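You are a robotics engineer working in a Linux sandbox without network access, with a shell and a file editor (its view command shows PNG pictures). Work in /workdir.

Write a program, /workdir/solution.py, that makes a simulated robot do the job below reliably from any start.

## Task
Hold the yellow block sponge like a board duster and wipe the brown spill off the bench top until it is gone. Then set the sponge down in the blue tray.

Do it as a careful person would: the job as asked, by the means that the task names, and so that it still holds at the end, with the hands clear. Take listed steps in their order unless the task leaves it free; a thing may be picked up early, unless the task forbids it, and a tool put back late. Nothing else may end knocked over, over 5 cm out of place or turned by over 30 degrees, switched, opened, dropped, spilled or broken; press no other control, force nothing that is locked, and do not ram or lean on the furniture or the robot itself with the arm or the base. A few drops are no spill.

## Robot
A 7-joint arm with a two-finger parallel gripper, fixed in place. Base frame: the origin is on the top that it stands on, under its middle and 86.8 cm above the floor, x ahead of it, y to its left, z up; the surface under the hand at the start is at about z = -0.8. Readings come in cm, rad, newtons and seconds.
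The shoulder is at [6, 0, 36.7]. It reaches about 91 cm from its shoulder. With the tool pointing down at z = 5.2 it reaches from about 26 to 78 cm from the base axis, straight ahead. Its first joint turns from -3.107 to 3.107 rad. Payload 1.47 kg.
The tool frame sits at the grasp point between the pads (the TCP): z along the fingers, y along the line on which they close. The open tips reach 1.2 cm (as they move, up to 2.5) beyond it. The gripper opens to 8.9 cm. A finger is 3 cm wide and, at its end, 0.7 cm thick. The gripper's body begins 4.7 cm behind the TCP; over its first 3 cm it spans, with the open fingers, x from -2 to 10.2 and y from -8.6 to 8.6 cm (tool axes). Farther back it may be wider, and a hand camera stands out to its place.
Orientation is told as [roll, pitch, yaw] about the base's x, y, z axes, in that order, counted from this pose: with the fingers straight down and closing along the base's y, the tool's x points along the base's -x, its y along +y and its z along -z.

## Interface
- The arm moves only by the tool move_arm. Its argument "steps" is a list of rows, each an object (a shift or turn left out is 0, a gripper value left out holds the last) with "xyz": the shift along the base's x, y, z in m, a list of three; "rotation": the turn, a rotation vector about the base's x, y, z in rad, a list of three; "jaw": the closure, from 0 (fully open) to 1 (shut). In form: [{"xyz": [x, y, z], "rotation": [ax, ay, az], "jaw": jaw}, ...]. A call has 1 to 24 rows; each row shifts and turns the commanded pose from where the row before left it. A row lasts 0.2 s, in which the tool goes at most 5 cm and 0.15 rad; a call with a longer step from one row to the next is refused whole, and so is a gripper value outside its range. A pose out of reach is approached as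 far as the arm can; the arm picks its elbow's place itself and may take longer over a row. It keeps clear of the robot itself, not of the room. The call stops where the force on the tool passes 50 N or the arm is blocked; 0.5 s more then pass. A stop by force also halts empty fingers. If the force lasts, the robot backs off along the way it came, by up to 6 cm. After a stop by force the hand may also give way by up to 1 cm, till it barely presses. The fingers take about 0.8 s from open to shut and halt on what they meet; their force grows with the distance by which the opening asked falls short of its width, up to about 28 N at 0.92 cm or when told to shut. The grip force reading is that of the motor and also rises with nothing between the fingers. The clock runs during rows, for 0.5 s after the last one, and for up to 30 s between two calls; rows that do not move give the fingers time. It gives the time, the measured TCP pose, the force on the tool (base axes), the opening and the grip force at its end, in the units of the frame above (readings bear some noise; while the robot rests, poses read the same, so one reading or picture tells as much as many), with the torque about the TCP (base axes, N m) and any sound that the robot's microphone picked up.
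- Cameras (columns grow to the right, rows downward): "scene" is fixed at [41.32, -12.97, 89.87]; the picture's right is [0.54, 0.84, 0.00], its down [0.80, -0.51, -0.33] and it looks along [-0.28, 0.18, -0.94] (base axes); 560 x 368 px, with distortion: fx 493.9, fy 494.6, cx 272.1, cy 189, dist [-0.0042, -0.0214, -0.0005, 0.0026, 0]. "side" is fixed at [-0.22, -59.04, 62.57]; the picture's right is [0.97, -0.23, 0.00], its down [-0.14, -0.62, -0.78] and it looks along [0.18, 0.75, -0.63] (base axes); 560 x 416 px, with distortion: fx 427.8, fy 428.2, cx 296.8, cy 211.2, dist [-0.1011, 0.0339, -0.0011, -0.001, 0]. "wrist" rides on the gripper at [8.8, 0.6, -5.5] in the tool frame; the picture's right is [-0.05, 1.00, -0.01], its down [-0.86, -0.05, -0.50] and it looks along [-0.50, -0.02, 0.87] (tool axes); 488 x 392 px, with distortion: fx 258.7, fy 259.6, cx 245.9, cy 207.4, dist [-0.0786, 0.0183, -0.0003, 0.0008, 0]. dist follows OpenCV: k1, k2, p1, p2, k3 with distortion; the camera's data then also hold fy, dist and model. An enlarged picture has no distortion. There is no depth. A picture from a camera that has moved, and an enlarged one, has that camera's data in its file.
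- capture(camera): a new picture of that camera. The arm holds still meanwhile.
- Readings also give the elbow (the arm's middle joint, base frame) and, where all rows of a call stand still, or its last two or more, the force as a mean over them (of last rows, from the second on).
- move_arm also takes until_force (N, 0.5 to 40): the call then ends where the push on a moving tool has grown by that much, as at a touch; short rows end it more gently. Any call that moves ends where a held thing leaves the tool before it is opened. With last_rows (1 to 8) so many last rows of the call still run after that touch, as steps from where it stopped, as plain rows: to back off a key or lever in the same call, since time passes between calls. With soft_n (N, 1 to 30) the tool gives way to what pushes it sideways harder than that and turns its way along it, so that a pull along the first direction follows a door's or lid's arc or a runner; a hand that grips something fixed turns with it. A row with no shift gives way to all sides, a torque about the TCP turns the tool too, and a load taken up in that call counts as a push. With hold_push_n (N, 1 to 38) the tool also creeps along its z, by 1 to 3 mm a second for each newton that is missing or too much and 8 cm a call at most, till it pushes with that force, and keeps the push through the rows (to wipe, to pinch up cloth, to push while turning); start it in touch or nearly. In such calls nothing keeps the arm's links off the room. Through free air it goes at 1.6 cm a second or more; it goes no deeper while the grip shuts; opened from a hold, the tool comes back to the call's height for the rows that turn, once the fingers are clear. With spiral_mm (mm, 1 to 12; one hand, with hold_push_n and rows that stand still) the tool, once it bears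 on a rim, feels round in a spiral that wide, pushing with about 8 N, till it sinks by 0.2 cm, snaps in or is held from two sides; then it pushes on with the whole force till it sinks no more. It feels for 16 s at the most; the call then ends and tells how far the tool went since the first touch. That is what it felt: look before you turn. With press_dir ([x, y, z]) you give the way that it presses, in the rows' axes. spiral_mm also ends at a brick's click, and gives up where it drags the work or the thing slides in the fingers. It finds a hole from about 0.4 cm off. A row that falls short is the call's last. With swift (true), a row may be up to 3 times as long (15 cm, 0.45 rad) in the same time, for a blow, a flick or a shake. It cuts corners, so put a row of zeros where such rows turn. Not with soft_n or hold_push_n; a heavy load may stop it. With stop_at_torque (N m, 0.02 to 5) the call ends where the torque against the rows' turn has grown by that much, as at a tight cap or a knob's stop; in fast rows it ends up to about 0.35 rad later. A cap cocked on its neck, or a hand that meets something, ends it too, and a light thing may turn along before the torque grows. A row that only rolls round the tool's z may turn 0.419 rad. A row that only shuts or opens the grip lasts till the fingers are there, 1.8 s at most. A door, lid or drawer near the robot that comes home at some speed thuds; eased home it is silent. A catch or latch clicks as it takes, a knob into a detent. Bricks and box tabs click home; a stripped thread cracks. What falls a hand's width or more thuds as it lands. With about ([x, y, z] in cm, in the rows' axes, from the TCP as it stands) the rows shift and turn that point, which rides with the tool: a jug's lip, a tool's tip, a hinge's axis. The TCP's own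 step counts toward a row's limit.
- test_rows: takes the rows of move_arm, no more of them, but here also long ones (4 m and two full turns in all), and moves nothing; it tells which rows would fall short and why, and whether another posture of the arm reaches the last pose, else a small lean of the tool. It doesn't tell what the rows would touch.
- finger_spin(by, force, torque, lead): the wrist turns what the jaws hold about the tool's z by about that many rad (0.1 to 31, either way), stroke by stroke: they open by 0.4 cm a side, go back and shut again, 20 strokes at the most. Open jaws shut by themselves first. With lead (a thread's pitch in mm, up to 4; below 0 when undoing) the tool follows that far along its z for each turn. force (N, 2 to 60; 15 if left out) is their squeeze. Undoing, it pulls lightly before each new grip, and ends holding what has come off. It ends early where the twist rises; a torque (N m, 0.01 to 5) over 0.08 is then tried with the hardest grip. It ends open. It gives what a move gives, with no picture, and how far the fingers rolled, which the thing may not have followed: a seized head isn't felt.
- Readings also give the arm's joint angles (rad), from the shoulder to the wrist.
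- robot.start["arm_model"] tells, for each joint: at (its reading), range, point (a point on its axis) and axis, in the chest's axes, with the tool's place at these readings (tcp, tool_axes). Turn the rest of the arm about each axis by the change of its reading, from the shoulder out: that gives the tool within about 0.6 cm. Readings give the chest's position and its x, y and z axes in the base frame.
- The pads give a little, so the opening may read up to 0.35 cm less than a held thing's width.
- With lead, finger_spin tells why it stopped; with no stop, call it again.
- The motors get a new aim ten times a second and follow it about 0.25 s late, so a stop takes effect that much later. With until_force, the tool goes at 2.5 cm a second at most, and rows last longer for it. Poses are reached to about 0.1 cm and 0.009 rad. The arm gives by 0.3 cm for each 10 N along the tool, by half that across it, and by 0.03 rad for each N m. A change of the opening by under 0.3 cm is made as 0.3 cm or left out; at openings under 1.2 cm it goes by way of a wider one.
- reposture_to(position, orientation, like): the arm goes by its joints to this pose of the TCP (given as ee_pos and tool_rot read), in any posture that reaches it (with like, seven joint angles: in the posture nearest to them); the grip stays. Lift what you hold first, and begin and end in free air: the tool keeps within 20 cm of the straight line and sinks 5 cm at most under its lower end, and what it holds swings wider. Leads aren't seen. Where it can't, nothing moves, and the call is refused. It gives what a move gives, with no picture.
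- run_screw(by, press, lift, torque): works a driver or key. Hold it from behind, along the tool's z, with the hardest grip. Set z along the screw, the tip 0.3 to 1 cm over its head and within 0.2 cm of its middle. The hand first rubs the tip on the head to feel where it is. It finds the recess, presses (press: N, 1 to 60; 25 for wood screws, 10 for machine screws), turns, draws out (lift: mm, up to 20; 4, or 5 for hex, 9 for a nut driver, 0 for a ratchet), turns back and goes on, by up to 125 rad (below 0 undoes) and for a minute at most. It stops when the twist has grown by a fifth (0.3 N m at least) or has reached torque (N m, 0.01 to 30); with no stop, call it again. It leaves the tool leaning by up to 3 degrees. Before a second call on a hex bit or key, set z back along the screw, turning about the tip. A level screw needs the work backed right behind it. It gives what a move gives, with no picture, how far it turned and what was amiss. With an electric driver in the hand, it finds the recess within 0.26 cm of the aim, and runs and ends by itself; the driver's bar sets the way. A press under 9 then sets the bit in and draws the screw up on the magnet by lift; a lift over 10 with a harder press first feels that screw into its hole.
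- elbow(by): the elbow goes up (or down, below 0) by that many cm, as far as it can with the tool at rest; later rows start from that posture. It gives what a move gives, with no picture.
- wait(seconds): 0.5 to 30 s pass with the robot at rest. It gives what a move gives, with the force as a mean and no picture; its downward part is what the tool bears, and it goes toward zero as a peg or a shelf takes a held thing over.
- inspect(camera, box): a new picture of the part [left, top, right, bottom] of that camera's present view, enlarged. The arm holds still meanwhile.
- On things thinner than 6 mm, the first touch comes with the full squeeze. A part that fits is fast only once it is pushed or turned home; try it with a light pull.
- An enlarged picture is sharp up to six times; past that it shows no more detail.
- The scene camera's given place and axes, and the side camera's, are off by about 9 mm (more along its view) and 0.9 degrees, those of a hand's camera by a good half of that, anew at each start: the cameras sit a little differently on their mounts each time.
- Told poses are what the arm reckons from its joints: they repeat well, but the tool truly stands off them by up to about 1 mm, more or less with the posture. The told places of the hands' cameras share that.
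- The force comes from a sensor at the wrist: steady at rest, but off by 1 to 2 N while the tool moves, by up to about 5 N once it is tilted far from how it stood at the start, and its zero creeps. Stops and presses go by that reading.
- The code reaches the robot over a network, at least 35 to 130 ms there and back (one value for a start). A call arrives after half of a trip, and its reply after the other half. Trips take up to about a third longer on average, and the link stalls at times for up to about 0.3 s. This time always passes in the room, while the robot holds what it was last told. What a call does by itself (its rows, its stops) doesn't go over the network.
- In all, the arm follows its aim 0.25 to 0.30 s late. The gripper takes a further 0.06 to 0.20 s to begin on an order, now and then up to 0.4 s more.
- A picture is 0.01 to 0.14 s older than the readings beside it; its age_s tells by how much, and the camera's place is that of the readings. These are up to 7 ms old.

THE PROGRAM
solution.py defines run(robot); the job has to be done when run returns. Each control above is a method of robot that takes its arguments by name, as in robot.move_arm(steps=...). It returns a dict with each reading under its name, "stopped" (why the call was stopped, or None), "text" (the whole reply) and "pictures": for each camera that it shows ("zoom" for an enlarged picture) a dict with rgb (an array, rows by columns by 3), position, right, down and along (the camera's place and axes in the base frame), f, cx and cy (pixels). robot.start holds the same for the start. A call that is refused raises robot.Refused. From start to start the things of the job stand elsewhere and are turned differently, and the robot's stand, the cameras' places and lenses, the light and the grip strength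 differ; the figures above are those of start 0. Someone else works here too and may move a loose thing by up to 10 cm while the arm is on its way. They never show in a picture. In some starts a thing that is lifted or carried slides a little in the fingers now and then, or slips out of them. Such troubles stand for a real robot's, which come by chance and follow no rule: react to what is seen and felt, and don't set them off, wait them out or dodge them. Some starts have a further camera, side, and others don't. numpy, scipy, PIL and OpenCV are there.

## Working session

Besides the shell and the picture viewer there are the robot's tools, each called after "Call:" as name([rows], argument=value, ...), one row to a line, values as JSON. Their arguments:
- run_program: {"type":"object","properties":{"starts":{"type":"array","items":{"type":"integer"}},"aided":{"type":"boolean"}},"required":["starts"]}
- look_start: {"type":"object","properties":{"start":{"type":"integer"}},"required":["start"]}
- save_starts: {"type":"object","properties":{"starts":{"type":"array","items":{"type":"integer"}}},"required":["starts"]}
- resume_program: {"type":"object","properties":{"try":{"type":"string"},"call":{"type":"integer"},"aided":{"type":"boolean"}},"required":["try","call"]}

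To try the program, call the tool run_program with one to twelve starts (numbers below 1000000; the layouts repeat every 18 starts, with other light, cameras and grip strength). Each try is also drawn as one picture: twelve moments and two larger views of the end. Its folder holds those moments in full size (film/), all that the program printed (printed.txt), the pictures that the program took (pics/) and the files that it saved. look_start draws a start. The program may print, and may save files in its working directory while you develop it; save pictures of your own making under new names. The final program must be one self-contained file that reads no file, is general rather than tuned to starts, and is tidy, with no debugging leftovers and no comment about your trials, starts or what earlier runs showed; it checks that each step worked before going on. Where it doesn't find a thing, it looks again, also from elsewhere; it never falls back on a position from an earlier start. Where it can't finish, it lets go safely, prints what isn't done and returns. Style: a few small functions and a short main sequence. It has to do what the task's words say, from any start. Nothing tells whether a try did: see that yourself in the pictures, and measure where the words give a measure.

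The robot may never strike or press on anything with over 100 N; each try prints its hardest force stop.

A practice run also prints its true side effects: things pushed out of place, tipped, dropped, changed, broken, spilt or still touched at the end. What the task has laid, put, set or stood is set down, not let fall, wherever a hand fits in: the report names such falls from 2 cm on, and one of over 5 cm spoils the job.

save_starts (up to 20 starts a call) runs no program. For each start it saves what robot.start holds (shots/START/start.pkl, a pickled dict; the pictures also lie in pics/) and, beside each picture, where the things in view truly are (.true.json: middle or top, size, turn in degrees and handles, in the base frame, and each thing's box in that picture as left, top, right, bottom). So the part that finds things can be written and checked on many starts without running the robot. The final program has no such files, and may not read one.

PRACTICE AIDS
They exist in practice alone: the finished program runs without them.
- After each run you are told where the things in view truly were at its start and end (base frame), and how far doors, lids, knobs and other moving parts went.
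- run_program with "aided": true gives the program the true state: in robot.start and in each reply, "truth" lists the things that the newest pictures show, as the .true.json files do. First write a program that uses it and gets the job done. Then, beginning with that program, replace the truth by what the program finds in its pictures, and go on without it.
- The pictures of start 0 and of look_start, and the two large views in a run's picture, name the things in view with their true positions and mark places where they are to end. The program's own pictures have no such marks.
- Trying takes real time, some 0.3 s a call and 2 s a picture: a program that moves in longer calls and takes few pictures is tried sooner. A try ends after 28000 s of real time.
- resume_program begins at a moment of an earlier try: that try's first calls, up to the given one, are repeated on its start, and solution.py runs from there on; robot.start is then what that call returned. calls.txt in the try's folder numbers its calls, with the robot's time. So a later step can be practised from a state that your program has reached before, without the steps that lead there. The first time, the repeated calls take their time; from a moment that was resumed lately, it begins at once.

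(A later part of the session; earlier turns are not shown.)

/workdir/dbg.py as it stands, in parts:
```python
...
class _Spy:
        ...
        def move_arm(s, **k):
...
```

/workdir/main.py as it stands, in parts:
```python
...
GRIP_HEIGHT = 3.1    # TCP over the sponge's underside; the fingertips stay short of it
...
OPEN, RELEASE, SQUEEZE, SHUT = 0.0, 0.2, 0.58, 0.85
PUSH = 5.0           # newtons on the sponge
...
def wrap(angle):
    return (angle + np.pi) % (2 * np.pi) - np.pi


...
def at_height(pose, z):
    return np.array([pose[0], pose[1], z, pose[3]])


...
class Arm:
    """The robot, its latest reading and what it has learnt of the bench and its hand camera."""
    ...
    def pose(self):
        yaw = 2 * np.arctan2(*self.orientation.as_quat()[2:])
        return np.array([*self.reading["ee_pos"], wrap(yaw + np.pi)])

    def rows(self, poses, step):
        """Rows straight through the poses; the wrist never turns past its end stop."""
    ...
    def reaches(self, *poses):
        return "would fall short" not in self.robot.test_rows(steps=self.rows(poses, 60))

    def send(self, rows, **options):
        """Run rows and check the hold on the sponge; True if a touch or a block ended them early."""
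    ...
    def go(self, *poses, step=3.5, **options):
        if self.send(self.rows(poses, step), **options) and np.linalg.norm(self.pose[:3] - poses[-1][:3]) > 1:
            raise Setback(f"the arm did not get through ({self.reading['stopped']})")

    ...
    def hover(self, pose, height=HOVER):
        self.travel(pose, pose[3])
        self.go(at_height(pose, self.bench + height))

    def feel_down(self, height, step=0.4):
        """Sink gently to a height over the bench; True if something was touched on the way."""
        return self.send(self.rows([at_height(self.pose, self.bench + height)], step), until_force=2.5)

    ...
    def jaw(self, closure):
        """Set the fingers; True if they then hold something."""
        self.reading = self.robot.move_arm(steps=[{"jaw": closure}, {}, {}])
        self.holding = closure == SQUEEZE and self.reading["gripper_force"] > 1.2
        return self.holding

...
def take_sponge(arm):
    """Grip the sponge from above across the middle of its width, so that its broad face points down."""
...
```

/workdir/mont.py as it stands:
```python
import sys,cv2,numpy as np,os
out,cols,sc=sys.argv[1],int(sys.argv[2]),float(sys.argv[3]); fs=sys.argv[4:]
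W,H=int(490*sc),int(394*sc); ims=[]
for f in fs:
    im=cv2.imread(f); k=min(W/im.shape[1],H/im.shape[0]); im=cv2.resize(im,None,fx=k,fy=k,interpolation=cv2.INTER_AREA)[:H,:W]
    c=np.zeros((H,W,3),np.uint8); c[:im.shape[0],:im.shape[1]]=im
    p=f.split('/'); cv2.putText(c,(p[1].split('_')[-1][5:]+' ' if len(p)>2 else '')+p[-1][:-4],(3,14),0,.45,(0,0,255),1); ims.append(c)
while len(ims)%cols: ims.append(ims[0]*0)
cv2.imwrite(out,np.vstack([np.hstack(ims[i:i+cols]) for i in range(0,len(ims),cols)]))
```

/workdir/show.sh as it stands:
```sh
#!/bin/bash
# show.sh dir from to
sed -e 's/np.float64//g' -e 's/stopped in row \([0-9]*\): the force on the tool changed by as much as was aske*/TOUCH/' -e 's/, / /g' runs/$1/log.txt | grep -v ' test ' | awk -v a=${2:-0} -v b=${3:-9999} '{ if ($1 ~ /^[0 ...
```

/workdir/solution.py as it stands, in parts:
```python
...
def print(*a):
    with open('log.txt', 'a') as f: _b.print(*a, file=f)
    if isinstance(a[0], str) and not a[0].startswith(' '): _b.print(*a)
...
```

```bash
cd /workdir && ./show.sh 011_start3 27 36; echo; ./show.sh 011_start2 38 72; echo; ./show.sh 011_start4 39 75
```

```text
27 t=40.1 [6.58 30.88 28.84] 0.69 F [-0.2 0.1 0.0] g 3.92 6.8  e 64 
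28 t=44.7 [38.6 50.55 29.15] -0.18 F [-0.2 0.0 0.3] g 3.92 7.3  e 60 
29 t=46.7 [38.51 50.46 9.74] -0.19 F [-0.3 -0.4 0.0] g 3.92 7.1  e 54 
30 t=48.7 [38.56 50.52 7.42] -0.19 F [0.0 -0.2 1.8] g 3.92 7.5 u  e 53 
31 t=50.3 [38.54 50.5 7.32] -0.19 F [0.0 -0.1 0.2] g 7.13 0.0  e 53 
32 t=52.3 [38.45 50.51 28.96] -0.19 F [0.2 0.0 -0.2] g 7.13 0.0  e 60 
STAGED rim 32
33 cap scene [38.6 51.1 26.0] 27.8 [39.8 57.0 0.2] 169.0
  spill []
34 cap side [38.7 51.3 25.8] 27.7 [39.8 57.0 0.2] 169.0
  spill [[0.9 -20.2 62.0 3.0] [1.0 28.1 36.0 4.9]]
35 t=56.0 [29.85 38.62 29.01] 1.02 F [0.0 0.3 0.1] g 7.13 0.0  e 66 
36 cap wrist [29.2 38.9 25.8] 27.8 [39.8 57.0 0.2] 169.0
  spill [[0.6 29.2 38.8 3.7]]

38 t=62.3 [22.81 38.82 29.01] 2.35 F [-0.2 -0.2 0.1] g 7.11 0.1  e 66 
39 cap wrist [26.2 61.8 1.3] 2.7 [28.8 58.4 -0.2] 32.0
  spill [[1.0 21.7 37.5 4.7]]
40 t=67.0 [22.79 38.84 28.99] -0.05 F [0.1 -0.1 0.1] g 7.11 0.1  e 66 
41 cap wrist [26.2 61.8 1.3] 2.7 [28.8 58.4 -0.2] 32.0
  spill [[1.0 22.9 36.3 4.7] [0.7 12.3 16.6 4.9]]
  camera [ 0.85 -0.31] [22.1 36.7]
42 cap wrist [26.2 61.8 1.3] 2.7 [28.8 58.4 -0.2] 32.0
  fit yellow 3.0 [[0.94 26.1 62.31 0.6]]
43 t=68.7 [22.79 38.83 28.98] -0.05 F [0.2 0.0 0.1] g 8.88 0.0  e 66 
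44 t=72.9 [26.23 62.75 28.99] 1.26 F [0.2 -0.3 0.3] g 8.88 0.0  e 54 
45 cap wrist [26.2 61.8 1.3] 2.7 [28.8 58.4 -0.2] 32.0
  fit yellow 3.0 [[0.95 26.33 61.88 0.58]]
47 t=74.9 [26.33 61.87 29.04] 0.59 F [0.0 -0.2 0.6] g 8.88 0.1  e 55 
48 t=76.9 [26.35 61.9 9.98] 0.58 F [-0.1 -0.3 0.2] g 8.88 0.1  e 49 
49 cap wrist [26.2 61.8 1.3] 2.7 [28.8 58.4 -0.2] 32.0
  fit yellow 3.0 [[0.96 26.13 61.72 3.73]]
51 t=78.1 [26.14 61.81 7.17] 0.59 F [0.2 -0.2 0.2] g 8.88 0.0  e 48 
52 t=81.0 [26.17 61.67 2.89] 0.59 F [0.0 -0.2 0.1] g 8.88 0.2 u  e 45 
53 t=83.5 [26.19 61.71 1.01] 0.59 F [0.0 -0.1 0.9] g 8.88 0.0 u TOUCH e 44 
54 t=84.5 [26.11 61.66 2.88] 0.59 F [0.4 -0.1 0.3] g 8.88 0.1  e 45 
55 t=90.5 [26.12 61.82 3.25] 0.59 F [-0.3 -0.9 5.7] g 4.17 10.1  e 46 
56 t=92.9 [26.12 61.7 28.7] 0.59 F [0.3 -0.2 0.2] g 3.75 0.0  e 55 
57 t=94.1 [26.13 61.7 28.67] 0.59 F [0.2 -0.2 0.0] g 3.75 0.0  e 55 
Setback: the sponge slipped out of the fingers
58 cap wrist [27.2 59.3 1.3] 2.7 [27.9 60.3 -0.2] 34.0
  fit yellow 3.0 [[0.97 27.3 59.26 0.65]]
59 t=96.1 [26.13 61.7 28.67] 0.59 F [0.3 -0.1 0.1] g 8.88 0.0  e 55 
60 t=97.9 [28.33 62.04 29.01] 1.23 F [-0.3 -0.3 0.2] g 8.88 0.0  e 54 
61 cap wrist [27.2 59.3 1.3] 2.7 [27.9 60.3 -0.2] 34.0
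  fit yellow 3.0 [[0.97 27.35 59.18 0.66]]
63 t=99.9 [27.33 59.11 28.93] 0.66 F [0.0 -0.4 -0.2] g 8.88 0.1  e 57 
64 t=101.9 [27.34 59.18 9.83] 0.66 F [-0.2 -0.5 0.4] g 8.88 0.1  e 51 
65 cap wrist [27.2 59.3 1.3] 2.7 [27.9 60.3 -0.2] 34.0
  fit yellow 3.0 [[0.97 27.25 59.13 0.65]]
67 t=103.1 [27.28 59.2 6.79] 0.64 F [0.8 -0.5 0.0] g 8.88 0.0  e 50 
68 t=105.7 [27.24 59.15 2.91] 0.64 F [0.3 -0.5 0.6] g 8.88 0.2 u  e 47 
69 t=108.1 [27.28 59.27 3.16] 0.64 F [-0.3 -0.6 3.8] g 3.92 8.3  e 47 
70 t=110.3 [27.21 59.14 28.7] 0.64 F [0.2 -0.5 -0.2] g 3.89 7.5  e 57 
71 t=114.2 [24.82 35.48 29.08] -0.41 F [0.4 -0.4 0.3] g 3.89 6.9  e 66 
72 cap wrist [24.9 35.5 26.9] 28.5 [27.9 60.3 -0.2] 34.0

39 t=68.5 [26.32 42.6 29.01] -0.07 F [0.1 -0.4 0.1] g 7.16 0.1  e 66 
40 cap wrist [45.9 65.0 1.5] 3.0 [41.0 58.0 0.0] -95.0
  spill [[1.0 24.4 39.9 4.5]]
  camera [ 0.   -0.71] [24.5 40.6]
41 cap wrist [45.9 65.0 1.5] 3.0 [41.0 58.0 0.0] -95.0
  fit yellow 3.0 []
  fit yellow 5.8 []
  fit yellow 8.8 []
42 t=70.4 [26.34 42.6 29.0] -0.06 F [0.2 -0.2 0.3] g 8.84 0.0  e 66 
43 cap scene [45.9 65.0 1.5] 3.0 [41.0 58.0 0.0] -95.0
  fit yellow 3.0 [[0.89 45.98 66.15 1.48] [0.51 27.68 -7.09 1.16]]
  fit yellow 5.8 [[0.71 45.92 66.28 1.71] [0.69 65.31 39.53 0.69]]
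  fit yellow 8.8 [[0.72 65.2 40.25 4.17] [0.68 28.67 -5.39 4.0]]
44 t=74.7 [40.12 56.55 29.01] 1.02 F [-0.8 -0.4 -0.1] g 8.84 0.0  e 54 
45 cap wrist [45.9 65.0 1.5] 3.0 [41.0 58.0 0.0] -95.0
  fit yellow 3.0 [[0.95 45.85 64.88 1.56]]
47 t=77.8 [45.86 64.86 28.96] 1.59 F [-0.5 -0.4 -0.1] g 8.84 0.1  e 50 
48 t=79.8 [45.84 64.9 10.01] 1.59 F [-0.5 -0.7 0.2] g 8.84 0.1  e 43 
49 cap wrist [45.9 65.0 1.5] 3.0 [41.0 58.0 0.0] -95.0
  fit yellow 3.0 [[0.89 45.89 64.81 1.55]]
  fit yellow 5.8 [[0.63 45.61 65.78 1.24]]
  fit yellow 8.8 [[0.73 45.39 67.99 1.36]]
51 t=82.0 [45.92 64.84 7.17] 1.57 F [-0.5 -0.5 -0.1] g 8.84 0.0  e 41 
52 t=85.6 [45.93 64.83 2.96] 1.57 F [-0.3 -0.4 0.4] g 8.84 0.1 u  e 38 
53 t=87.1 [45.95 64.84 2.46] 1.57 F [-0.7 -0.3 0.2] g 8.84 0.1 u TOUCH e 38 
54 t=88.1 [45.9 64.79 4.36] 1.57 F [-0.5 -0.5 0.8] g 8.84 0.1  e 39 
55 t=90.5 [46.14 64.92 4.89] 1.56 F [0.2 -1.9 5.6] g 4.12 9.6  e 39 
56 t=92.5 [45.86 64.76 28.42] 1.57 F [-0.4 -0.6 0.5] g 3.76 0.0  e 50 
57 t=93.8 [45.9 64.78 28.46] 1.57 F [-0.7 -0.6 0.0] g 3.76 0.1  e 50 
Setback: the sponge slipped out of the fingers
58 cap wrist [47.8 62.9 3.0] 6.0 [43.3 57.9 0.0] -103.0
  fit yellow 3.0 [[0.56 47.84 62.63 1.59]]
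  fit yellow 5.8 [[0.78 47.83 63.37 1.36]]
  fit yellow 8.8 [[0.71 47.37 64.13 1.4]]
59 t=95.8 [45.91 64.77 28.46] 1.57 F [-0.4 -0.5 0.4] g 8.88 0.1  e 50 
60 cap scene [47.8 62.9 3.0] 6.0 [43.3 57.9 0.0] -103.0
  fit yellow 3.0 [[0.49 28.55 -6.13 1.12] [0.47 65.4 39.41 1.22]]
  fit yellow 5.8 [[0.69 65.58 40.63 0.97] [0.65 29.02 -4.86 0.91]]
  fit yellow 8.8 [[0.71 65.3 40.76 0.98] [0.66 29.3 -4.19 0.92]]
61 cap side [47.8 62.9 3.0] 6.0 [43.3 57.9 0.0] -103.0
  fit yellow 3.0 [[0.62 47.83 63.55 1.76]]
  fit yellow 5.8 [[0.72 48.85 62.67 1.36]]
  fit yellow 8.8 [[0.56 48.95 61.36 1.28]]
62 t=102.0 [47.35 36.03 39.49] 0.73 F [-0.7 -0.5 0.2] g 8.88 0.0  e 64 
63 t=102.9 [47.44 34.77 39.91] 0.7 F [-0.4 -0.5 -0.1] g 8.88 0.1  e 64 
64 cap wrist [47.8 62.9 3.0] 6.0 [43.3 57.9 0.0] -103.0
  fit yellow 3.0 []
  fit yellow 5.8 [[0.36 47.19 19.26 1.04] [0.22 33.39 1.46 1.1]]
  fit yellow 8.8 [[0.34 45.99 18.28 1.0] [0.23 53.64 29.07 1.35]]
65 cap scene [47.8 62.9 3.0] 6.0 [43.3 57.9 0.0] -103.0
  fit yellow 3.0 [[0.51 48.14 64.3 1.65] [0.47 65.48 39.31 1.27]]
  fit yellow 5.8 [[0.82 48.25 64.05 1.21] [0.68 65.72 40.57 0.96]]
  fit yellow 8.8 [[0.71 65.2 40.48 0.97] [0.66 48.38 64.07 1.12]]
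66 cap side [47.8 62.9 3.0] 6.0 [43.3 57.9 0.0] -103.0
  fit yellow 3.0 [[0.61 47.77 63.53 1.76]]
  fit yellow 5.8 [[0.7 48.78 62.71 1.38]]
  fit yellow 8.8 [[0.56 48.99 61.37 1.33]]
67 t=107.8 [18.3 44.25 40.11] 1.3 F [-0.2 -0.7 0.4] g 8.88 0.0  e 66 
68 cap wrist [47.8 62.9 3.0] 6.0 [43.3 57.9 0.0] -103.0
  fit yellow 3.0 []
  fit yellow 5.8 []
  fit yellow 8.8 [[0.22 -4.07 18.39 0.98]]
69 cap scene [47.8 62.9 3.0] 6.0 [43.3 57.9 0.0] -103.0
  fit yellow 3.0 [[0.5 48.84 64.21 1.4] [0.49 27.79 -6.32 1.12]]
  fit yellow 5.8 [[0.81 48.19 64.25 1.19] [0.68 65.59 40.62 0.97]]
  fit yellow 8.8 [[0.72 65.34 40.32 0.94] [0.66 29.25 -4.1 0.94]]
70 cap side [47.8 62.9 3.0] 6.0 [43.3 57.9 0.0] -103.0
  fit yellow 3.0 [[0.6 47.94 63.37 1.81]]
  fit yellow 5.8 [[0.7 48.73 62.47 1.47]]
  fit yellow 8.8 [[0.56 49.33 61.42 1.35]]
71 t=114.1 [50.04 10.45 40.08] 0.23 F [-0.5 -0.3 0.0] g 8.88 0.0  e 66 
72 t=115.3 [51.8 4.63 40.03] 0.1 F [-0.9 -0.3 0.1] g 8.88 0.0  e 66 
73 cap wrist [47.8 62.9 3.0] 6.0 [43.3 57.9 0.0] -103.0
  fit yellow 3.0 []
  fit yellow 5.8 [[0.42 49.65 -6.82 0.89] [0.39 13.1 -53.3 0.9]]
  fit yellow 8.8 [[0.39 50.36 -6.31 0.84] [0.34 15.43 -52.18 0.92]]
74 cap scene [47.8 62.9 3.0] 6.0 [43.3 57.9 0.0] -103.0
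  fit yellow 3.0 [[0.51 48.4 64.24 1.57] [0.5 28.32 -6.36 1.12]]
  fit yellow 5.8 [[0.81 48.18 64.18 1.2] [0.69 65.32 40.01 4.11]]
  fit yellow 8.8 [[0.72 65.16 40.39 1.01] [0.66 29.07 -4.53 0.88]]
75 cap side [47.8 62.9 3.0] 6.0 [43.3 57.9 0.0] -103.0
  fit yellow 3.0 [[0.61 47.71 63.49 1.81]]
  fit yellow 5.8 [[0.71 48.9 62.39 1.37]]
  fit yellow 8.8 [[0.56 48.76 61.23 1.37]]
```

```bash
cd /workdir && ls runs/011_start3/pics/*wrist.png | sed -n 8,14p; ls runs/011_start4/pics/*wrist.png | sed -n 12,20p; ls runs/011_start2/pics/*wrist.png | sed -n 12,20p; python mont.py pics/m.png 3 0.9 $(ls runs/011_start3/pics/*wrist.png | sed -n 9,9p) $(ls runs/011_start3/pics/*side.png | sed -n 3,3p) $(ls runs/011_start4/pics/*wrist.png | sed -n 13,15p) $(ls runs/011_start2/pics/*wrist.png | sed -n 14,14p)
```

```text
runs/011_start3/pics/024_wrist.png
runs/011_start3/pics/044_wrist.png
runs/011_start3/pics/047_wrist.png
runs/011_start3/pics/051_wrist.png
runs/011_start3/pics/053_wrist.png
runs/011_start3/pics/056_wrist.png
runs/011_start3/pics/060_wrist.png
runs/011_start4/pics/049_wrist.png
runs/011_start4/pics/054_wrist.png
runs/011_start4/pics/059_wrist.png
runs/011_start4/pics/070_wrist.png
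runs/011_start4/pics/077_wrist.png
runs/011_start4/pics/081_wrist.png
runs/011_start4/pics/087_wrist.png
runs/011_start4/pics/091_wrist.png
runs/011_start4/pics/097_wrist.png
runs/011_start2/pics/051_wrist.png
runs/011_start2/pics/052_wrist.png
runs/011_start2/pics/056_wrist.png
runs/011_start2/pics/060_wrist.png
runs/011_start2/pics/072_wrist.png
runs/011_start2/pics/076_wrist.png
runs/011_start2/pics/081_wrist.png
runs/011_start2/pics/090_wrist.png
runs/011_start2/pics/092_wrist.png
```

View /workdir/pics/m.png

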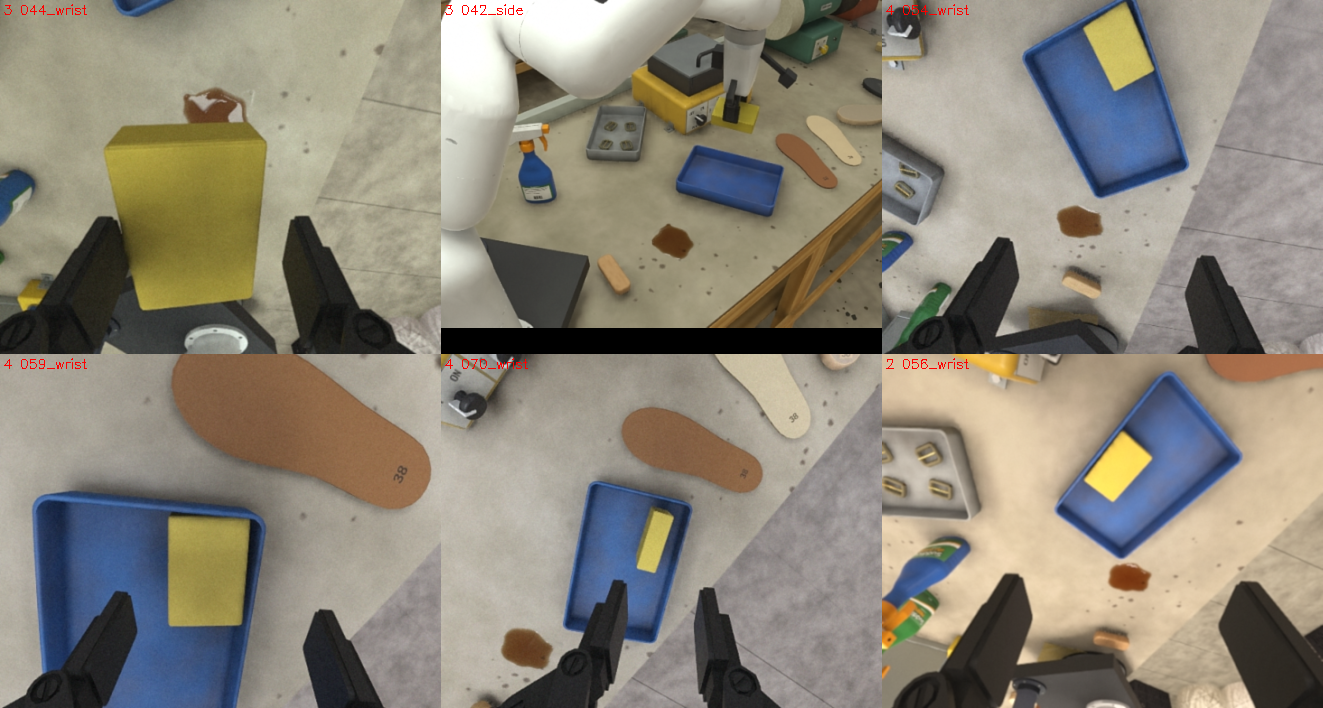

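```bash
cd /workdir && sed -n 30,44p runs/011_start3/calls.txt; cat > exp.py <<'E'

def _sp(arm, tag):
    r = arm.robot.capture(camera='wrist')
    t = [t for t in r['truth'] if t['name'] == 'cleaning sponge']
    print(tag, r['ee_pos'], r['opening'], r['gripper_force'], r['force'], t and (t[0]['centre'], t[0]['corners']))

def run(robot):
    robot.start.setdefault('pictures', {})
    arm = Arm(robot); arm.bench = -0.2
    _sp(arm, 'start')
    p = (39.8, 57, 0, arm.pose[3])
    arm.hover(p); _sp(arm, 'hover')
    arm.go(at_height(p, 5.0)); _sp(arm, 'low')
    arm.jaw(OPEN); _sp(arm, 'opened')
    print(arm.reading['text'])
    arm.go(at_height(p, 10)); _sp(arm, 'up')
    arm.go(at_height(p, 2.5), step=1); _sp(arm, 'down')
    arm.go(at_height(p, 10)); _sp(arm, 'up')
E
cat main.py exp.py > solution.py
```

```text
30 48.7 s move_arm
31 50.3 s move_arm
32 52.3 s move_arm
33 52.4 s capture
34 52.5 s capture
35 56.0 s move_arm
36 56.0 s capture
37 58.5 s move_arm
38 58.5 s capture
39 58.6 s capture
40 58.7 s capture
41 61.2 s move_arm
42 61.2 s capture
43 63.5 s move_arm
44 63.5 s capture
```

Call:
resume_program(try="011_start3", call=32, aided=true)

```text
start 3: the program crashed; ended at 52 s after 1 calls; force stops 0; side effects: sponge is still touched; sponge was laid on the spill, not wiped over it; picture: runs/012_start3/film.png
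truly, at the start (base frame, cm): cleaning sponge middle [6.8, 30.8, 1.3]; blue strap tray top [39.8, 57.0, 0.2], turned 169.0 degrees; cleaner spray trigger middle [-3.5, 44.8, 17.8], turned to -0.0 degrees (shut 0.0, open 20.0); cleaner spray middle [-6.5, 43.9, 11.0], turned -165.0 degrees; proofer spray trigger middle [-25.7, 34.1, 17.8], turned to -0.0 degrees (shut 0.0, open 20.0); proofer spray middle [-27.3, 36.8, 11.0], turned 120.0 degrees; dull buckle middle [3.5, 66.3, 0.6], turned 80.0 degrees; dull buckle middle [9.4, 67.0, 0.6], turned 117.0 degrees; dull buckle tray middle [5.9, 71.1, 1.8], turned 97.0 degrees; dull buckle middle [2.4, 75.2, 0.6], turned 74.0 degrees; dull buckle middle [8.4, 75.9, 0.6], turned 108.0 degrees; blow station valve button middle [-26.2, 21.7, 5.8], slid to -0.0 (shut 0.0, open 0.5)
truly, at the end (base frame, cm): cleaning sponge middle [38.6, 51.1, 26.0]; blue strap tray top [39.8, 57.0, 0.2], turned 169.0 degrees; strap tray middle [39.8, 57.0, 1.8], turned 169.0 degrees; buckle finisher power switch middle [29.7, 76.9, 5.3], turned to -0.0 degrees (shut 0.0, open 90.0); buckle finisher timer dial middle [35.2, 83.2, 5.3], turned to -0.0 degrees (shut 0.0, open 180.0); insole middle [60.6, 70.7, 0.1], turned 122.0 degrees; suede brush middle [17.7, 23.5, 1.5], turned 134.0 degrees; cleaner spray trigger middle [-3.5, 44.8, 17.8], turned to -0.0 degrees (shut 0.0, open 20.0); dull buckle middle [9.4, 67.0, 0.6], turned 117.0 degrees
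truly, parts that move: cleaner spray trigger turns from 0 (shut) to 20 (open) degrees: -0 at the start, -0 to -0 on the way, -0 at the end; proofer spray trigger turns from 0 (shut) to 20 (open) degrees: -0 at the start, -0 to -0 on the way, -0 at the end; blow station valve button slides from 0 (shut) to 5 (open) mm: -0 at the start, -0 to -0 on the way, -0 at the end; buckle finisher power switch turns from 0 (shut) to 90 (open) degrees: -0 at the start, -0 to -0 on the way, -0 at the end; buckle finisher timer dial turns from 0 (shut) to 180 (open) degrees: -0 at the start, -0 to -0 on the way, -0 at the end; buckle finisher lid turns from 0 (shut) to 100 (open) degrees: -0 at the start, -0 to -0 on the way, -0 at the end; buckle finisher start button slides from 0 (shut) to 5 (open) mm: -0 at the start, -0 to -0 on the way, -0 at the end
Traceback (most recent call last):
  File "solution.py", line 641, in run
    _sp(arm, 'start')
    ~~~^^^^^^^^^^^^^^
  File "solution.py", line 636, in _sp
    print(tag, r['ee_pos'], r['opening'], r['gripper_force'], r['force'], t and (t[0]['centre'], t[0]['corners']))
               ~^^^^^^^^^^
KeyError: 'ee_pos'
```

```bash
cd /workdir && sed -i "s/print(tag, r\['ee_pos'\], r\['opening'\], r\['gripper_force'\], r\['force'\],/r = arm.reading; print(tag, r['ee_pos'], r['opening'], r['gripper_force'], r['force'],/" exp.py && cat main.py exp.py > solution.py
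```

```text
(no output)
```

Call:
resume_program(try="011_start3", call=32, aided=true)

```text
start 3: the program ran to its end; ended at 65 s after 14 calls; force stops 0; side effects: sponge was laid on the spill, not wiped over it; picture: runs/013_start3/film.png
truly, at the start (base frame, cm): cleaning sponge middle [6.8, 30.8, 1.3]; blue strap tray top [39.8, 57.0, 0.2], turned 169.0 degrees; cleaner spray trigger middle [-3.5, 44.8, 17.8], turned to -0.0 degrees (shut 0.0, open 20.0); cleaner spray middle [-6.5, 43.9, 11.0], turned -165.0 degrees; proofer spray trigger middle [-25.7, 34.1, 17.8], turned to -0.0 degrees (shut 0.0, open 20.0); proofer spray middle [-27.3, 36.8, 11.0], turned 120.0 degrees; dull buckle middle [3.5, 66.3, 0.6], turned 80.0 degrees; dull buckle middle [9.4, 67.0, 0.6], turned 117.0 degrees; dull buckle tray middle [5.9, 71.1, 1.8], turned 97.0 degrees; dull buckle middle [2.4, 75.2, 0.6], turned 74.0 degrees; dull buckle middle [8.4, 75.9, 0.6], turned 108.0 degrees; blow station valve button middle [-26.2, 21.7, 5.8], slid to -0.0 (shut 0.0, open 0.5)
truly, at the end (base frame, cm): cleaning sponge middle [40.2, 58.3, 1.7]; blue strap tray top [39.8, 57.0, 0.2], turned 169.0 degrees; strap tray middle [39.8, 57.0, 1.8], turned 169.0 degrees; buckle finisher power switch middle [29.7, 76.9, 5.3], turned to -0.0 degrees (shut 0.0, open 90.0); insole middle [60.6, 70.7, 0.1], turned 122.0 degrees; buckle finisher timer dial middle [35.2, 83.2, 5.3], turned to -0.0 degrees (shut 0.0, open 180.0); dull buckle middle [9.4, 67.0, 0.6], turned 117.0 degrees; buckle finisher start button middle [41.6, 91.9, 3.6], slid to -0.0 (shut 0.0, open 0.5); dull buckle tray middle [5.9, 71.1, 1.8], turned 97.0 degrees; dull buckle middle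 [8.4, 75.9, 0.6], turned 108.0 degrees; dull buckle middle [3.5, 66.3, 0.6], turned 80.0 degrees; insole middle [69.7, 81.7, 0.1], turned 115.0 degrees; buckle finisher lid middle [25.4, 94.0, 17.6], turned to -0.0 degrees (shut 0.0, open 100.0); suede brush middle [17.7, 23.5, 1.5], turned 134.0 degrees; dull buckle middle [2.4, 75.2, 0.6], turned 74.0 degrees
truly, parts that move: cleaner spray trigger turns from 0 (shut) to 20 (open) degrees: -0 at the start, -0 to -0 on the way, -0 at the end; proofer spray trigger turns from 0 (shut) to 20 (open) degrees: -0 at the start, -0 to -0 on the way, -0 at the end; blow station valve button slides from 0 (shut) to 5 (open) mm: -0 at the start, -0 to -0 on the way, -0 at the end; buckle finisher power switch turns from 0 (shut) to 90 (open) degrees: -0 at the start, -0 to -0 on the way, -0 at the end; buckle finisher timer dial turns from 0 (shut) to 180 (open) degrees: -0 at the start, -0 to -0 on the way, -0 at the end; buckle finisher lid turns from 0 (shut) to 100 (open) degrees: -0 at the start, -0 to -0 on the way, -0 at the end; buckle finisher start button slides from 0 (shut) to 5 (open) mm: -0 at the start, -0 to -0 on the way, -0 at the end
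start [38.47, 50.51, 28.95] 7.13 0.0 [0.2, 0.0, -0.2] ([38.6, 51.1, 26.0], [[33.7, 49.3, 26.1], [42.2, 47.3, 27.0], [43.5, 53.0, 26.1], [34.9, 55.0, 25.0]])
hover [39.71, 56.96, 9.76] 7.13 0.1 [0.1, 0.3, -0.4] ([39.9, 57.6, 6.8], [[35.0, 55.6, 6.8], [43.5, 53.8, 7.8], [44.7, 59.4, 6.9], [36.2, 61.3, 5.7]])
low [39.98, 57.04, 5.06] 7.13 0.1 [0.0, -0.3, 0.5] ([40.1, 57.6, 2.0], [[35.3, 55.6, 3.2], [43.8, 53.8, 3.0], [44.9, 59.7, 0.7], [36.4, 61.4, 1.0]])
opened [39.84, 57.07, 4.86] 8.87 0.0 [-0.1, -0.1, 0.4] ([40.1, 58.5, 2.5], [[35.3, 56.5, 3.7], [43.8, 54.7, 3.4], [44.9, 60.5, 1.2], [36.4, 62.3, 1.5]])
clock: 59.7
ee_pos: [39.84, 57.07, 4.86]
tool_rot: [0.002, 0.002, 2.949]
force: [-0.1, -0.1, 0.4]
mean force: [-0.08, -0.11, 0.11]
torque: [0.01, -0.02, -0.01]
opening: 8.87
gripper_force: 0.0
joint angles: [0.92, 1.063, 0.173, 1.246, -0.202, 0.852, 1.332]
elbow: [22.3, 22.9, 46.5]
joints allow a turn about the tool's z of: [2.094, -4.712]
chest position: [-0.01, 0.01, 36.71]
chest axes: [[1.0, 0.0, 0.0], [0.0, 1.0, 0.0], [0.0, 0.0, 1.0]]
up [39.8, 56.91, 10.06] 8.87 0.1 [-0.1, -0.4, 0.1] ([40.0, 58.4, 7.7], [[35.1, 56.5, 7.9], [43.7, 54.5, 8.7], [45.0, 60.2, 7.8], [36.4, 62.2, 6.7]])
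down [39.82, 57.05, 2.5] 8.87 0.1 [0.0, -0.1, -0.1] ([40.2, 58.4, 1.7], [[35.3, 56.3, 1.8], [43.9, 54.7, 1.8], [45.0, 60.4, 1.8], [36.4, 62.0, 1.8]])
up [39.8, 56.95, 10.01] 8.87 0.0 [-0.2, -0.1, 0.1] ([40.2, 58.3, 1.7], [[35.3, 56.3, 1.8], [43.9, 54.6, 1.8], [45.0, 60.3, 1.8], [36.4, 62.0, 1.8]])
```

```bash
cd /workdir && cat > exp.py <<'E'

def _sp(arm):
    t = [t for t in arm.reading['truth'] if t['name'] == 'cleaning sponge']
    if not t:
        t = [t for t in arm.robot.capture(camera='wrist')['truth'] if t['name'] == 'cleaning sponge']
    c = np.array(t[0]['corners']); e = max((c[1] - c[0], c[2] - c[1]), key=np.linalg.norm)
    return np.array(t[0]['centre']), np.arctan2(e[1], e[0])

def _now(arm):
    arm.reading = dict(arm.reading, truth=arm.robot.capture(camera='wrist')['truth'])
    return _sp(arm)

def run(robot):
    arm = Arm(robot)
    take_sponge(arm); arm.jaw(RELEASE); arm.go(at_height(arm.pose, 8))
    out = []
    for gh in (3.1, 3.6, 4.0, 2.7):
        for lift in (0.0, 0.3, 0.8, 0.3, 0.8):
            c, yaw = _now(arm); h = min((yaw, yaw + np.pi), key=lambda a: abs(wrap(a - arm.pose[3])))
            arm.jaw(OPEN)
            arm.go((*c[:2], arm.bench + 7, h), (*c[:2], arm.bench + gh, h), step=1.5)
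            arm.jaw(SQUEEZE); g = arm.reading['gripper_force']; arm.holding = False
            arm.go(at_height(arm.pose, 8)); held = _now(arm)[0][2] > 3
            arm.feel_down(GRIP_HEIGHT - 0.5); arm.send([{}] * 6, hold_push_n=PUSH); z = arm.pose[2] - arm.bench
            arm.go(at_height(arm.pose, arm.pose[2] + lift)); arm.jaw(RELEASE)
            arm.go(at_height(arm.pose, 9)); n = 0
            while _now(arm)[0][2] > 3 and n < 4:
                n += 1
                arm.feel_down(GRIP_HEIGHT - 0.6); arm.jaw(OPEN if n > 1 else RELEASE); arm.go(at_height(arm.pose, 9))
            out.append(f'{gh}/{lift}: g{g} held{int(held)} z{z:.1f} dips{n}')
    print('; '.join(out))
E
grep -v '# DEBUG' main.py | cat - exp.py > solution.py
```

```text
(no output)
```

Call:
run_program(starts=[3,10], aided=true)

```text
start 3: the program ran to its end; ended at 326 s after 257 calls; force stops 0; side effects: none; picture: runs/014_start3/film.png
truly, at the start (base frame, cm): cleaning sponge middle [6.8, 30.8, 1.3]; blue strap tray top [39.8, 57.0, 0.2], turned 169.0 degrees; cleaner spray trigger middle [-3.5, 44.8, 17.8], turned to -0.0 degrees (shut 0.0, open 20.0); cleaner spray middle [-6.5, 43.9, 11.0], turned -165.0 degrees; proofer spray trigger middle [-25.7, 34.1, 17.8], turned to -0.0 degrees (shut 0.0, open 20.0); proofer spray middle [-27.3, 36.8, 11.0], turned 120.0 degrees; dull buckle middle [3.5, 66.3, 0.6], turned 80.0 degrees; dull buckle middle [9.4, 67.0, 0.6], turned 117.0 degrees; dull buckle tray middle [5.9, 71.1, 1.8], turned 97.0 degrees; dull buckle middle [2.4, 75.2, 0.6], turned 74.0 degrees; dull buckle middle [8.4, 75.9, 0.6], turned 108.0 degrees; blow station valve button middle [-26.2, 21.7, 5.8], slid to -0.0 (shut 0.0,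 open 0.5)
truly, at the end (base frame, cm): cleaning sponge middle [6.3, 31.1, 1.3]; blue strap tray top [39.8, 57.0, 0.2], turned 169.0 degrees; suede brush middle [17.7, 23.5, 1.5], turned 134.0 degrees; cleaner spray middle [-6.5, 43.9, 11.0], turned -165.0 degrees; cleaner spray trigger middle [-3.5, 44.8, 17.8], turned to -0.0 degrees (shut 0.0, open 20.0); polishing cloth middle [0.6, 4.1, -0.2], its own corners [[14.7, 6.8, -0.2], [-1.6, 18.0, -0.1], [-12.9, 1.7, -0.2], [3.4, -9.5, -0.1]], 100% lying open; proofer spray trigger middle [-25.7, 34.1, 17.8], turned to -0.0 degrees (shut 0.0, open 20.0); blow station valve button middle [-26.2, 21.7, 5.8], slid to -0.0 (shut 0.0, open 0.5); proofer spray middle [-27.3, 36.8, 11.0], turned 120.0 degrees; dull buckle middle [3.5, 66.3, 0.6], turned 80.0 degrees; dull buckle middle [9.4, 67.0, 0.6], turned 117.0 degrees; dull buckle tray middle [5.9, 71.1, 1.8], turned 97.0 degrees; strap tray middle [39.8, 57.0, 1.8], turned 169.0 degrees
truly, parts that move: cleaner spray trigger turns from 0 (shut) to 20 (open) degrees: -0 at the start, -0 to -0 on the way, -0 at the end; proofer spray trigger turns from 0 (shut) to 20 (open) degrees: -0 at the start, -0 to -0 on the way, -0 at the end; blow station valve button slides from 0 (shut) to 5 (open) mm: -0 at the start, -0 to -0 on the way, -0 at the end
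3.1/0.0: g8.5 held1 z3.3 dips0; 3.1/0.3: g9.1 held1 z3.3 dips0; 3.1/0.8: g8.4 held1 z3.3 dips0; 3.1/0.3: g8.4 held1 z3.4 dips0; 3.1/0.8: g8.3 held1 z3.4 dips0; 3.6/0.0: g7.5 held1 z4.0 dips0; 3.6/0.3: g7.3 held1 z4.0 dips0; 3.6/0.8: g7.8 held1 z4.0 dips0; 3.6/0.3: g7.5 held1 z4.0 dips0; 3.6/0.8: g7.3 held1 z4.1 dips0; 4.0/0.0: g7.0 held1 z4.4 dips0; 4.0/0.3: g7.2 held1 z4.5 dips0; 4.0/0.8: g6.8 held1 z4.5 dips0; 4.0/0.3: g7.0 held1 z4.3 dips0; 4.0/0.8: g6.7 held1 z4.4 dips0; 2.7/0.0: g9.3 held1 z2.8 dips0; 2.7/0.3: g8.8 held1 z2.9 dips0; 2.7/0.8: g8.9 held1 z2.8 dips0; 2.7/0.3: g9.1 held1 z2.8 dips0; 2.7/0.8: g9.0 held1 z2.9 dips0

start 10: the program ran to its end; ended at 335 s after 257 calls; force stops 0; side effects: none; picture: runs/014_start10/film.png
truly, at the start (base frame, cm): cleaning sponge middle [11.2, 33.3, 0.5]; blue strap tray top [47.2, 53.1, -0.6], turned -165.0 degrees; suede brush middle [25.6, 19.8, 0.7], turned 102.0 degrees; polishing cloth middle [0.1, 8.2, -0.9], its own corners [[14.5, 8.2, -0.9], [0.6, 22.2, -0.8], [-13.6, 8.4, -0.9], [0.2, -5.7, -0.9]], 100% lying open; strap tray middle [47.2, 53.1, 1.0], turned -165.0 degrees
truly, at the end (base frame, cm): cleaning sponge middle [12.0, 32.7, 0.5]; blue strap tray top [47.2, 53.1, -0.6], turned -165.0 degrees; suede brush middle [25.6, 19.8, 0.7], turned 102.0 degrees; polishing cloth middle [0.1, 8.2, -0.9], its own corners [[14.5, 8.2, -0.9], [0.6, 22.2, -0.8], [-13.6, 8.4, -0.9], [0.2, -5.7, -0.9]], 100% lying open; cleaner spray trigger middle [-1.3, 59.2, 17.0], turned to -0.0 degrees (shut 0.0, open 20.0); proofer spray trigger middle [-14.6, 47.7, 17.0], turned to -0.0 degrees (shut 0.0, open 20.0); cleaner spray middle [-2.7, 62.0, 10.3], turned 116.0 degrees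; proofer spray middle [-16.3, 50.3, 10.3], turned 123.0 degrees; blow station valve button middle [-22.9, 30.6, 5.0], slid to -0.0 (shut 0.0, open 0.5); dull buckle middle [6.3, 68.2, -0.1], turned 107.0 degrees; dull buckle middle [11.3, 71.6, -0.1], turned 144.0 degrees; strap tray middle [47.2, 53.1, 1.0], turned -165.0 degrees; dull buckle tray middle [6.3, 73.6, 1.0], turned 124.0 degrees
truly, parts that move: cleaner spray trigger turns from 0 (shut) to 20 (open) degrees: -0 at the start, -0 to -0 on the way, -0 at the end; proofer spray trigger turns from 0 (shut) to 20 (open) degrees: -0 at the start, -0 to -0 on the way, -0 at the end; blow station valve button slides from 0 (shut) to 5 (open) mm: -0 at the start, -0 to -0 on the way, -0 at the end
3.1/0.0: g8.3 held1 z3.4 dips0; 3.1/0.3: g8.4 held1 z3.3 dips0; 3.1/0.8: g8.4 held1 z3.4 dips0; 3.1/0.3: g8.2 held1 z3.3 dips0; 3.1/0.8: g8.6 held1 z4.8 dips0; 3.6/0.0: g7.4 held1 z4.0 dips0; 3.6/0.3: g7.5 held1 z3.9 dips0; 3.6/0.8: g7.7 held1 z4.0 dips0; 3.6/0.3: g7.4 held1 z4.1 dips0; 3.6/0.8: g7.4 held1 z4.0 dips0; 4.0/0.0: g6.2 held1 z4.4 dips0; 4.0/0.3: g6.0 held1 z4.4 dips0; 4.0/0.8: g6.7 held1 z4.5 dips0; 4.0/0.3: g6.0 held1 z4.4 dips0; 4.0/0.8: g6.4 held1 z4.4 dips0; 2.7/0.0: g8.4 held1 z2.9 dips0; 2.7/0.3: g8.9 held1 z2.9 dips0; 2.7/0.8: g8.3 held1 z2.9 dips0; 2.7/0.3: g8.9 held1 z2.8 dips0; 2.7/0.8: g8.5 held1 z2.8 dips0
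```

```bash
cd /workdir && awk 'NR>=58 && NR<=98 {printf "%s:%s(%.1f) ", $1,substr($4,1,3),$2-p} {p=$2}' runs/014_start10/calls.txt; echo; python mont.py pics/m.png 4 0.8 $(ls runs/014_start10/pics/*wrist.png | sed -n 11,18p)
```

```text
58:mov(1.1) 59:cap(0.1) 60:mov(3.7) 61:mov(1.8) 62:mov(0.9) 63:mov(1.6) 64:mov(1.1) 65:cap(0.1) 66:cap(0.1) 67:mov(1.6) 68:mov(1.7) 69:mov(1.8) 70:mov(1.1) 71:cap(0.1) 72:mov(2.6) 73:mov(1.6) 74:mov(0.8) 75:mov(1.7) 76:mov(1.0) 77:cap(0.1) 78:cap(0.1) 79:mov(1.7) 80:mov(1.8) 81:mov(1.9) 82:mov(1.0) 83:cap(0.1) 84:mov(3.4) 85:mov(1.8) 86:mov(0.9) 87:mov(1.6) 88:mov(1.0) 89:cap(0.2) 90:cap(0.1) 91:mov(1.6) 92:mov(1.7) 93:mov(2.0) 94:mov(1.0) 95:cap(0.1) 96:mov(3.5) 97:mov(1.8) 98:mov(0.9) 
```

View /workdir/pics/m.png

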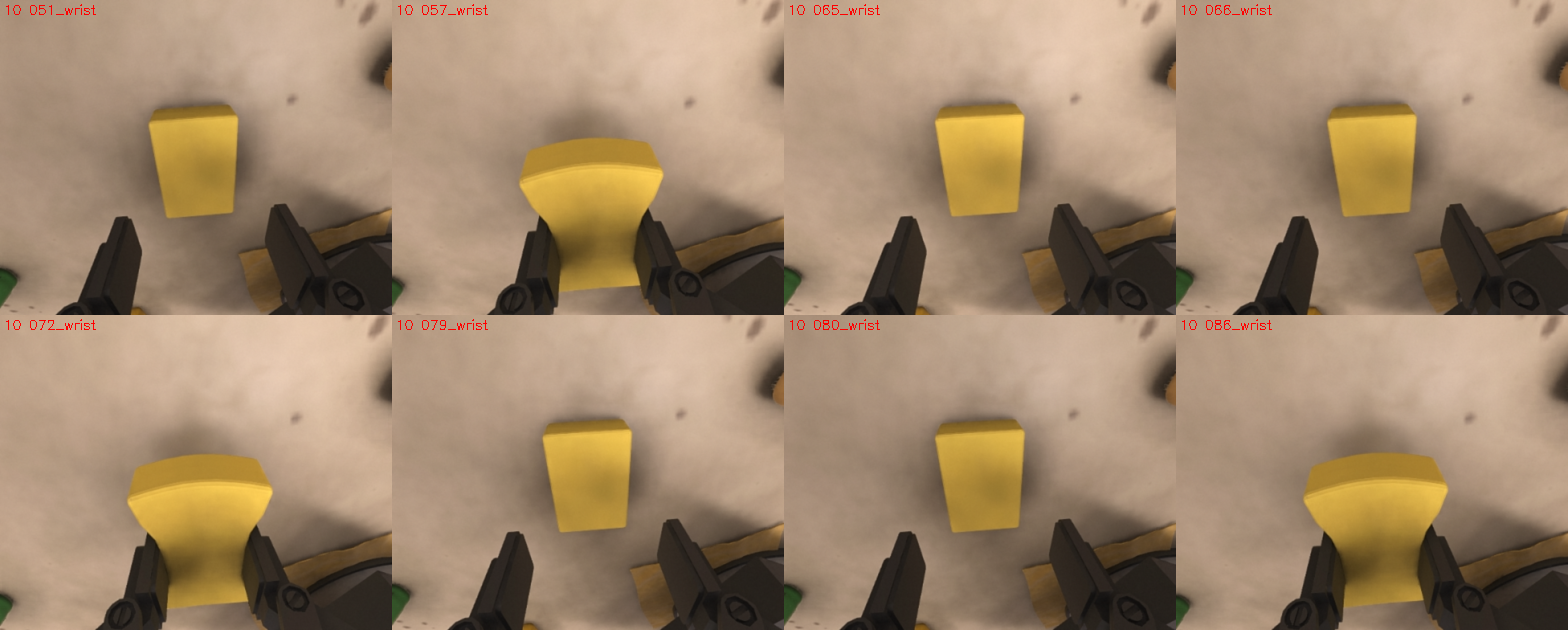

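```bash
cd /workdir && cat > solution.py <<'E'
def run(robot):
    r = robot.start
    print(r['ee_pos'], r['force'], r.get('mean force'), r['torque'], r['opening'], r['gripper_force'], r['stopped'], list(r))
    print([t for t in robot.capture(camera='wrist')['truth'] if t['name'] == 'cleaning sponge'])
    for _ in range(3):
        r = robot.move_arm(steps=[{}] * 6, hold_push_n=5)
        print(r['ee_pos'], r['force'], r['torque'], r['opening'], r['gripper_force'], r['stopped'])
    print([t for t in robot.capture(camera='wrist')['truth'] if t['name'] == 'cleaning sponge'])
E
```

```text
(no output)
```

Call:
resume_program(try="014_start10", call=72, aided=true)

```text
start 10: the program ran to its end; ended at 100 s after 5 calls; force stops 0; side effects: sponge is still touched; sponge was laid on the spill, not wiped over it; picture: runs/015_start10/film.png
truly, at the start (base frame, cm): cleaning sponge middle [11.2, 33.3, 0.5]; blue strap tray top [47.2, 53.1, -0.6], turned -165.0 degrees; suede brush middle [25.6, 19.8, 0.7], turned 102.0 degrees; polishing cloth middle [0.1, 8.2, -0.9], its own corners [[14.5, 8.2, -0.9], [0.6, 22.2, -0.8], [-13.6, 8.4, -0.9], [0.2, -5.7, -0.9]], 100% lying open; strap tray middle [47.2, 53.1, 1.0], turned -165.0 degrees
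truly, at the end (base frame, cm): cleaning sponge middle [11.6, 33.0, 2.0]; blue strap tray top [47.2, 53.1, -0.6], turned -165.0 degrees; suede brush middle [25.6, 19.8, 0.7], turned 102.0 degrees; polishing cloth middle [0.1, 8.2, -0.9], its own corners [[14.5, 8.2, -0.9], [0.6, 22.2, -0.8], [-13.6, 8.4, -0.9], [0.2, -5.7, -0.9]], 100% lying open; cleaner spray trigger middle [-1.3, 59.2, 17.0], turned to -0.0 degrees (shut 0.0, open 20.0); proofer spray trigger middle [-14.6, 47.7, 17.0], turned to -0.0 degrees (shut 0.0, open 20.0); cleaner spray middle [-2.7, 62.0, 10.3], turned 116.0 degrees; proofer spray middle [-16.3, 50.3, 10.3], turned 123.0 degrees; blow station valve button middle [-22.9, 30.6, 5.0], slid to -0.0 (shut 0.0, open 0.5); dull buckle middle [6.3, 68.2, -0.1], turned 107.0 degrees; dull buckle middle [11.3, 71.6, -0.1], turned 144.0 degrees; strap tray middle [47.2, 53.1, 1.0], turned -165.0 degrees; dull buckle tray middle [6.3, 73.6, 1.0], turned 124.0 degrees; dull buckle middle [1.3, 75.7, -0.1], turned 101.0 degrees
truly, parts that move: cleaner spray trigger turns from 0 (shut) to 20 (open) degrees: -0 at the start, -0 to -0 on the way, -0 at the end; proofer spray trigger turns from 0 (shut) to 20 (open) degrees: -0 at the start, -0 to -0 on the way, -0 at the end; blow station valve button slides from 0 (shut) to 5 (open) mm: -0 at the start, -0 to -0 on the way, -0 at the end
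[11.61, 33.09, 4.48] [0.2, 0.0, 0.0] None [-0.01, 0.02, -0.01] 3.91 6.6 stopped in row 11: the arm was blocked (arm near the robot's body); the commanded pose is now the measured one ['stopped', 'text', 'clock', 'ee_pos', 'tool_rot', 'force', 'torque', 'opening', 'gripper_force', 'joint angles', 'elbow', "joints allow a turn about the tool's z of", 'chest position', 'chest axes', 'stops so far', 'stopped in row 11', 'truth', 'pictures', 'arm_model']
[{'name': 'cleaning sponge', 'centre': [11.6, 33.1, 2.3], 'corners': [[9.4, 28.4, 1.1], [16.7, 32.3, 1.0], [13.8, 37.7, 1.0], [6.5, 33.8, 1.1]], 'top_z': 3.9}]
[11.61, 33.03, 4.15] [0.3, 0.3, 0.0] [-0.04, 0.04, 0.0] 3.91 6.7 stopped in row 4: the arm was blocked (arm near the robot's body); the commanded pose is now the measured one
[11.61, 33.03, 4.15] [-0.1, 0.2, -0.1] [-0.03, -0.02, 0.0] 3.91 6.8 stopped in row 2: the arm was blocked (arm near the robot's body); the commanded pose is now the measured one
[11.61, 33.02, 4.14] [0.0, -0.1, -0.1] [0.02, 0.0, 0.0] 3.91 7.0 stopped in row 2: the arm was blocked (arm near the robot's body); the commanded pose is now the measured one
[{'name': 'cleaning sponge', 'centre': [11.6, 33.0, 2.0], 'corners': [[9.3, 28.4, 0.8], [16.7, 32.2, 0.7], [13.8, 37.6, 0.7], [6.5, 33.8, 0.8]], 'top_z': 3.6}]
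```

```bash
cd /workdir && cat > exp.py <<'E'

def run(robot):
    arm = Arm(robot); p = arm.pose
    print(p, robot.start['joint angles'], robot.start['elbow'])
    print(robot.test_rows(steps=arm.rows([at_height(p, 1.6)], 60))['text'][:400])
    arm.go(at_height(p, 12))
    for dh in (-0.1, -0.03, 0, 0.03, 0.1):
        print(dh, [int(arm.reaches(at_height(p + (0, dy, 0, dh), 12), at_height(p + (0, dy, 0, dh), 1.6))) for dy in (-3, -2, -1.5, -1, -.5, -.2, 0, .2, .5, 1)])
    for dy in (0, -0.3, -0.6, -1, -1.5):
        for step in (0.4, 1.5):
            arm.go(at_height(p + (0, dy, 0, 0), 9))
            arm.send(arm.rows([at_height(arm.pose, 2.6)], step))
            print(dy, step, arm.pose.round(2), arm.reading['elbow'], (arm.reading['stopped'] or '')[:70])
E
grep -v '# DEBUG' main.py | cat - exp.py > solution.py
```

```text
(no output)
```

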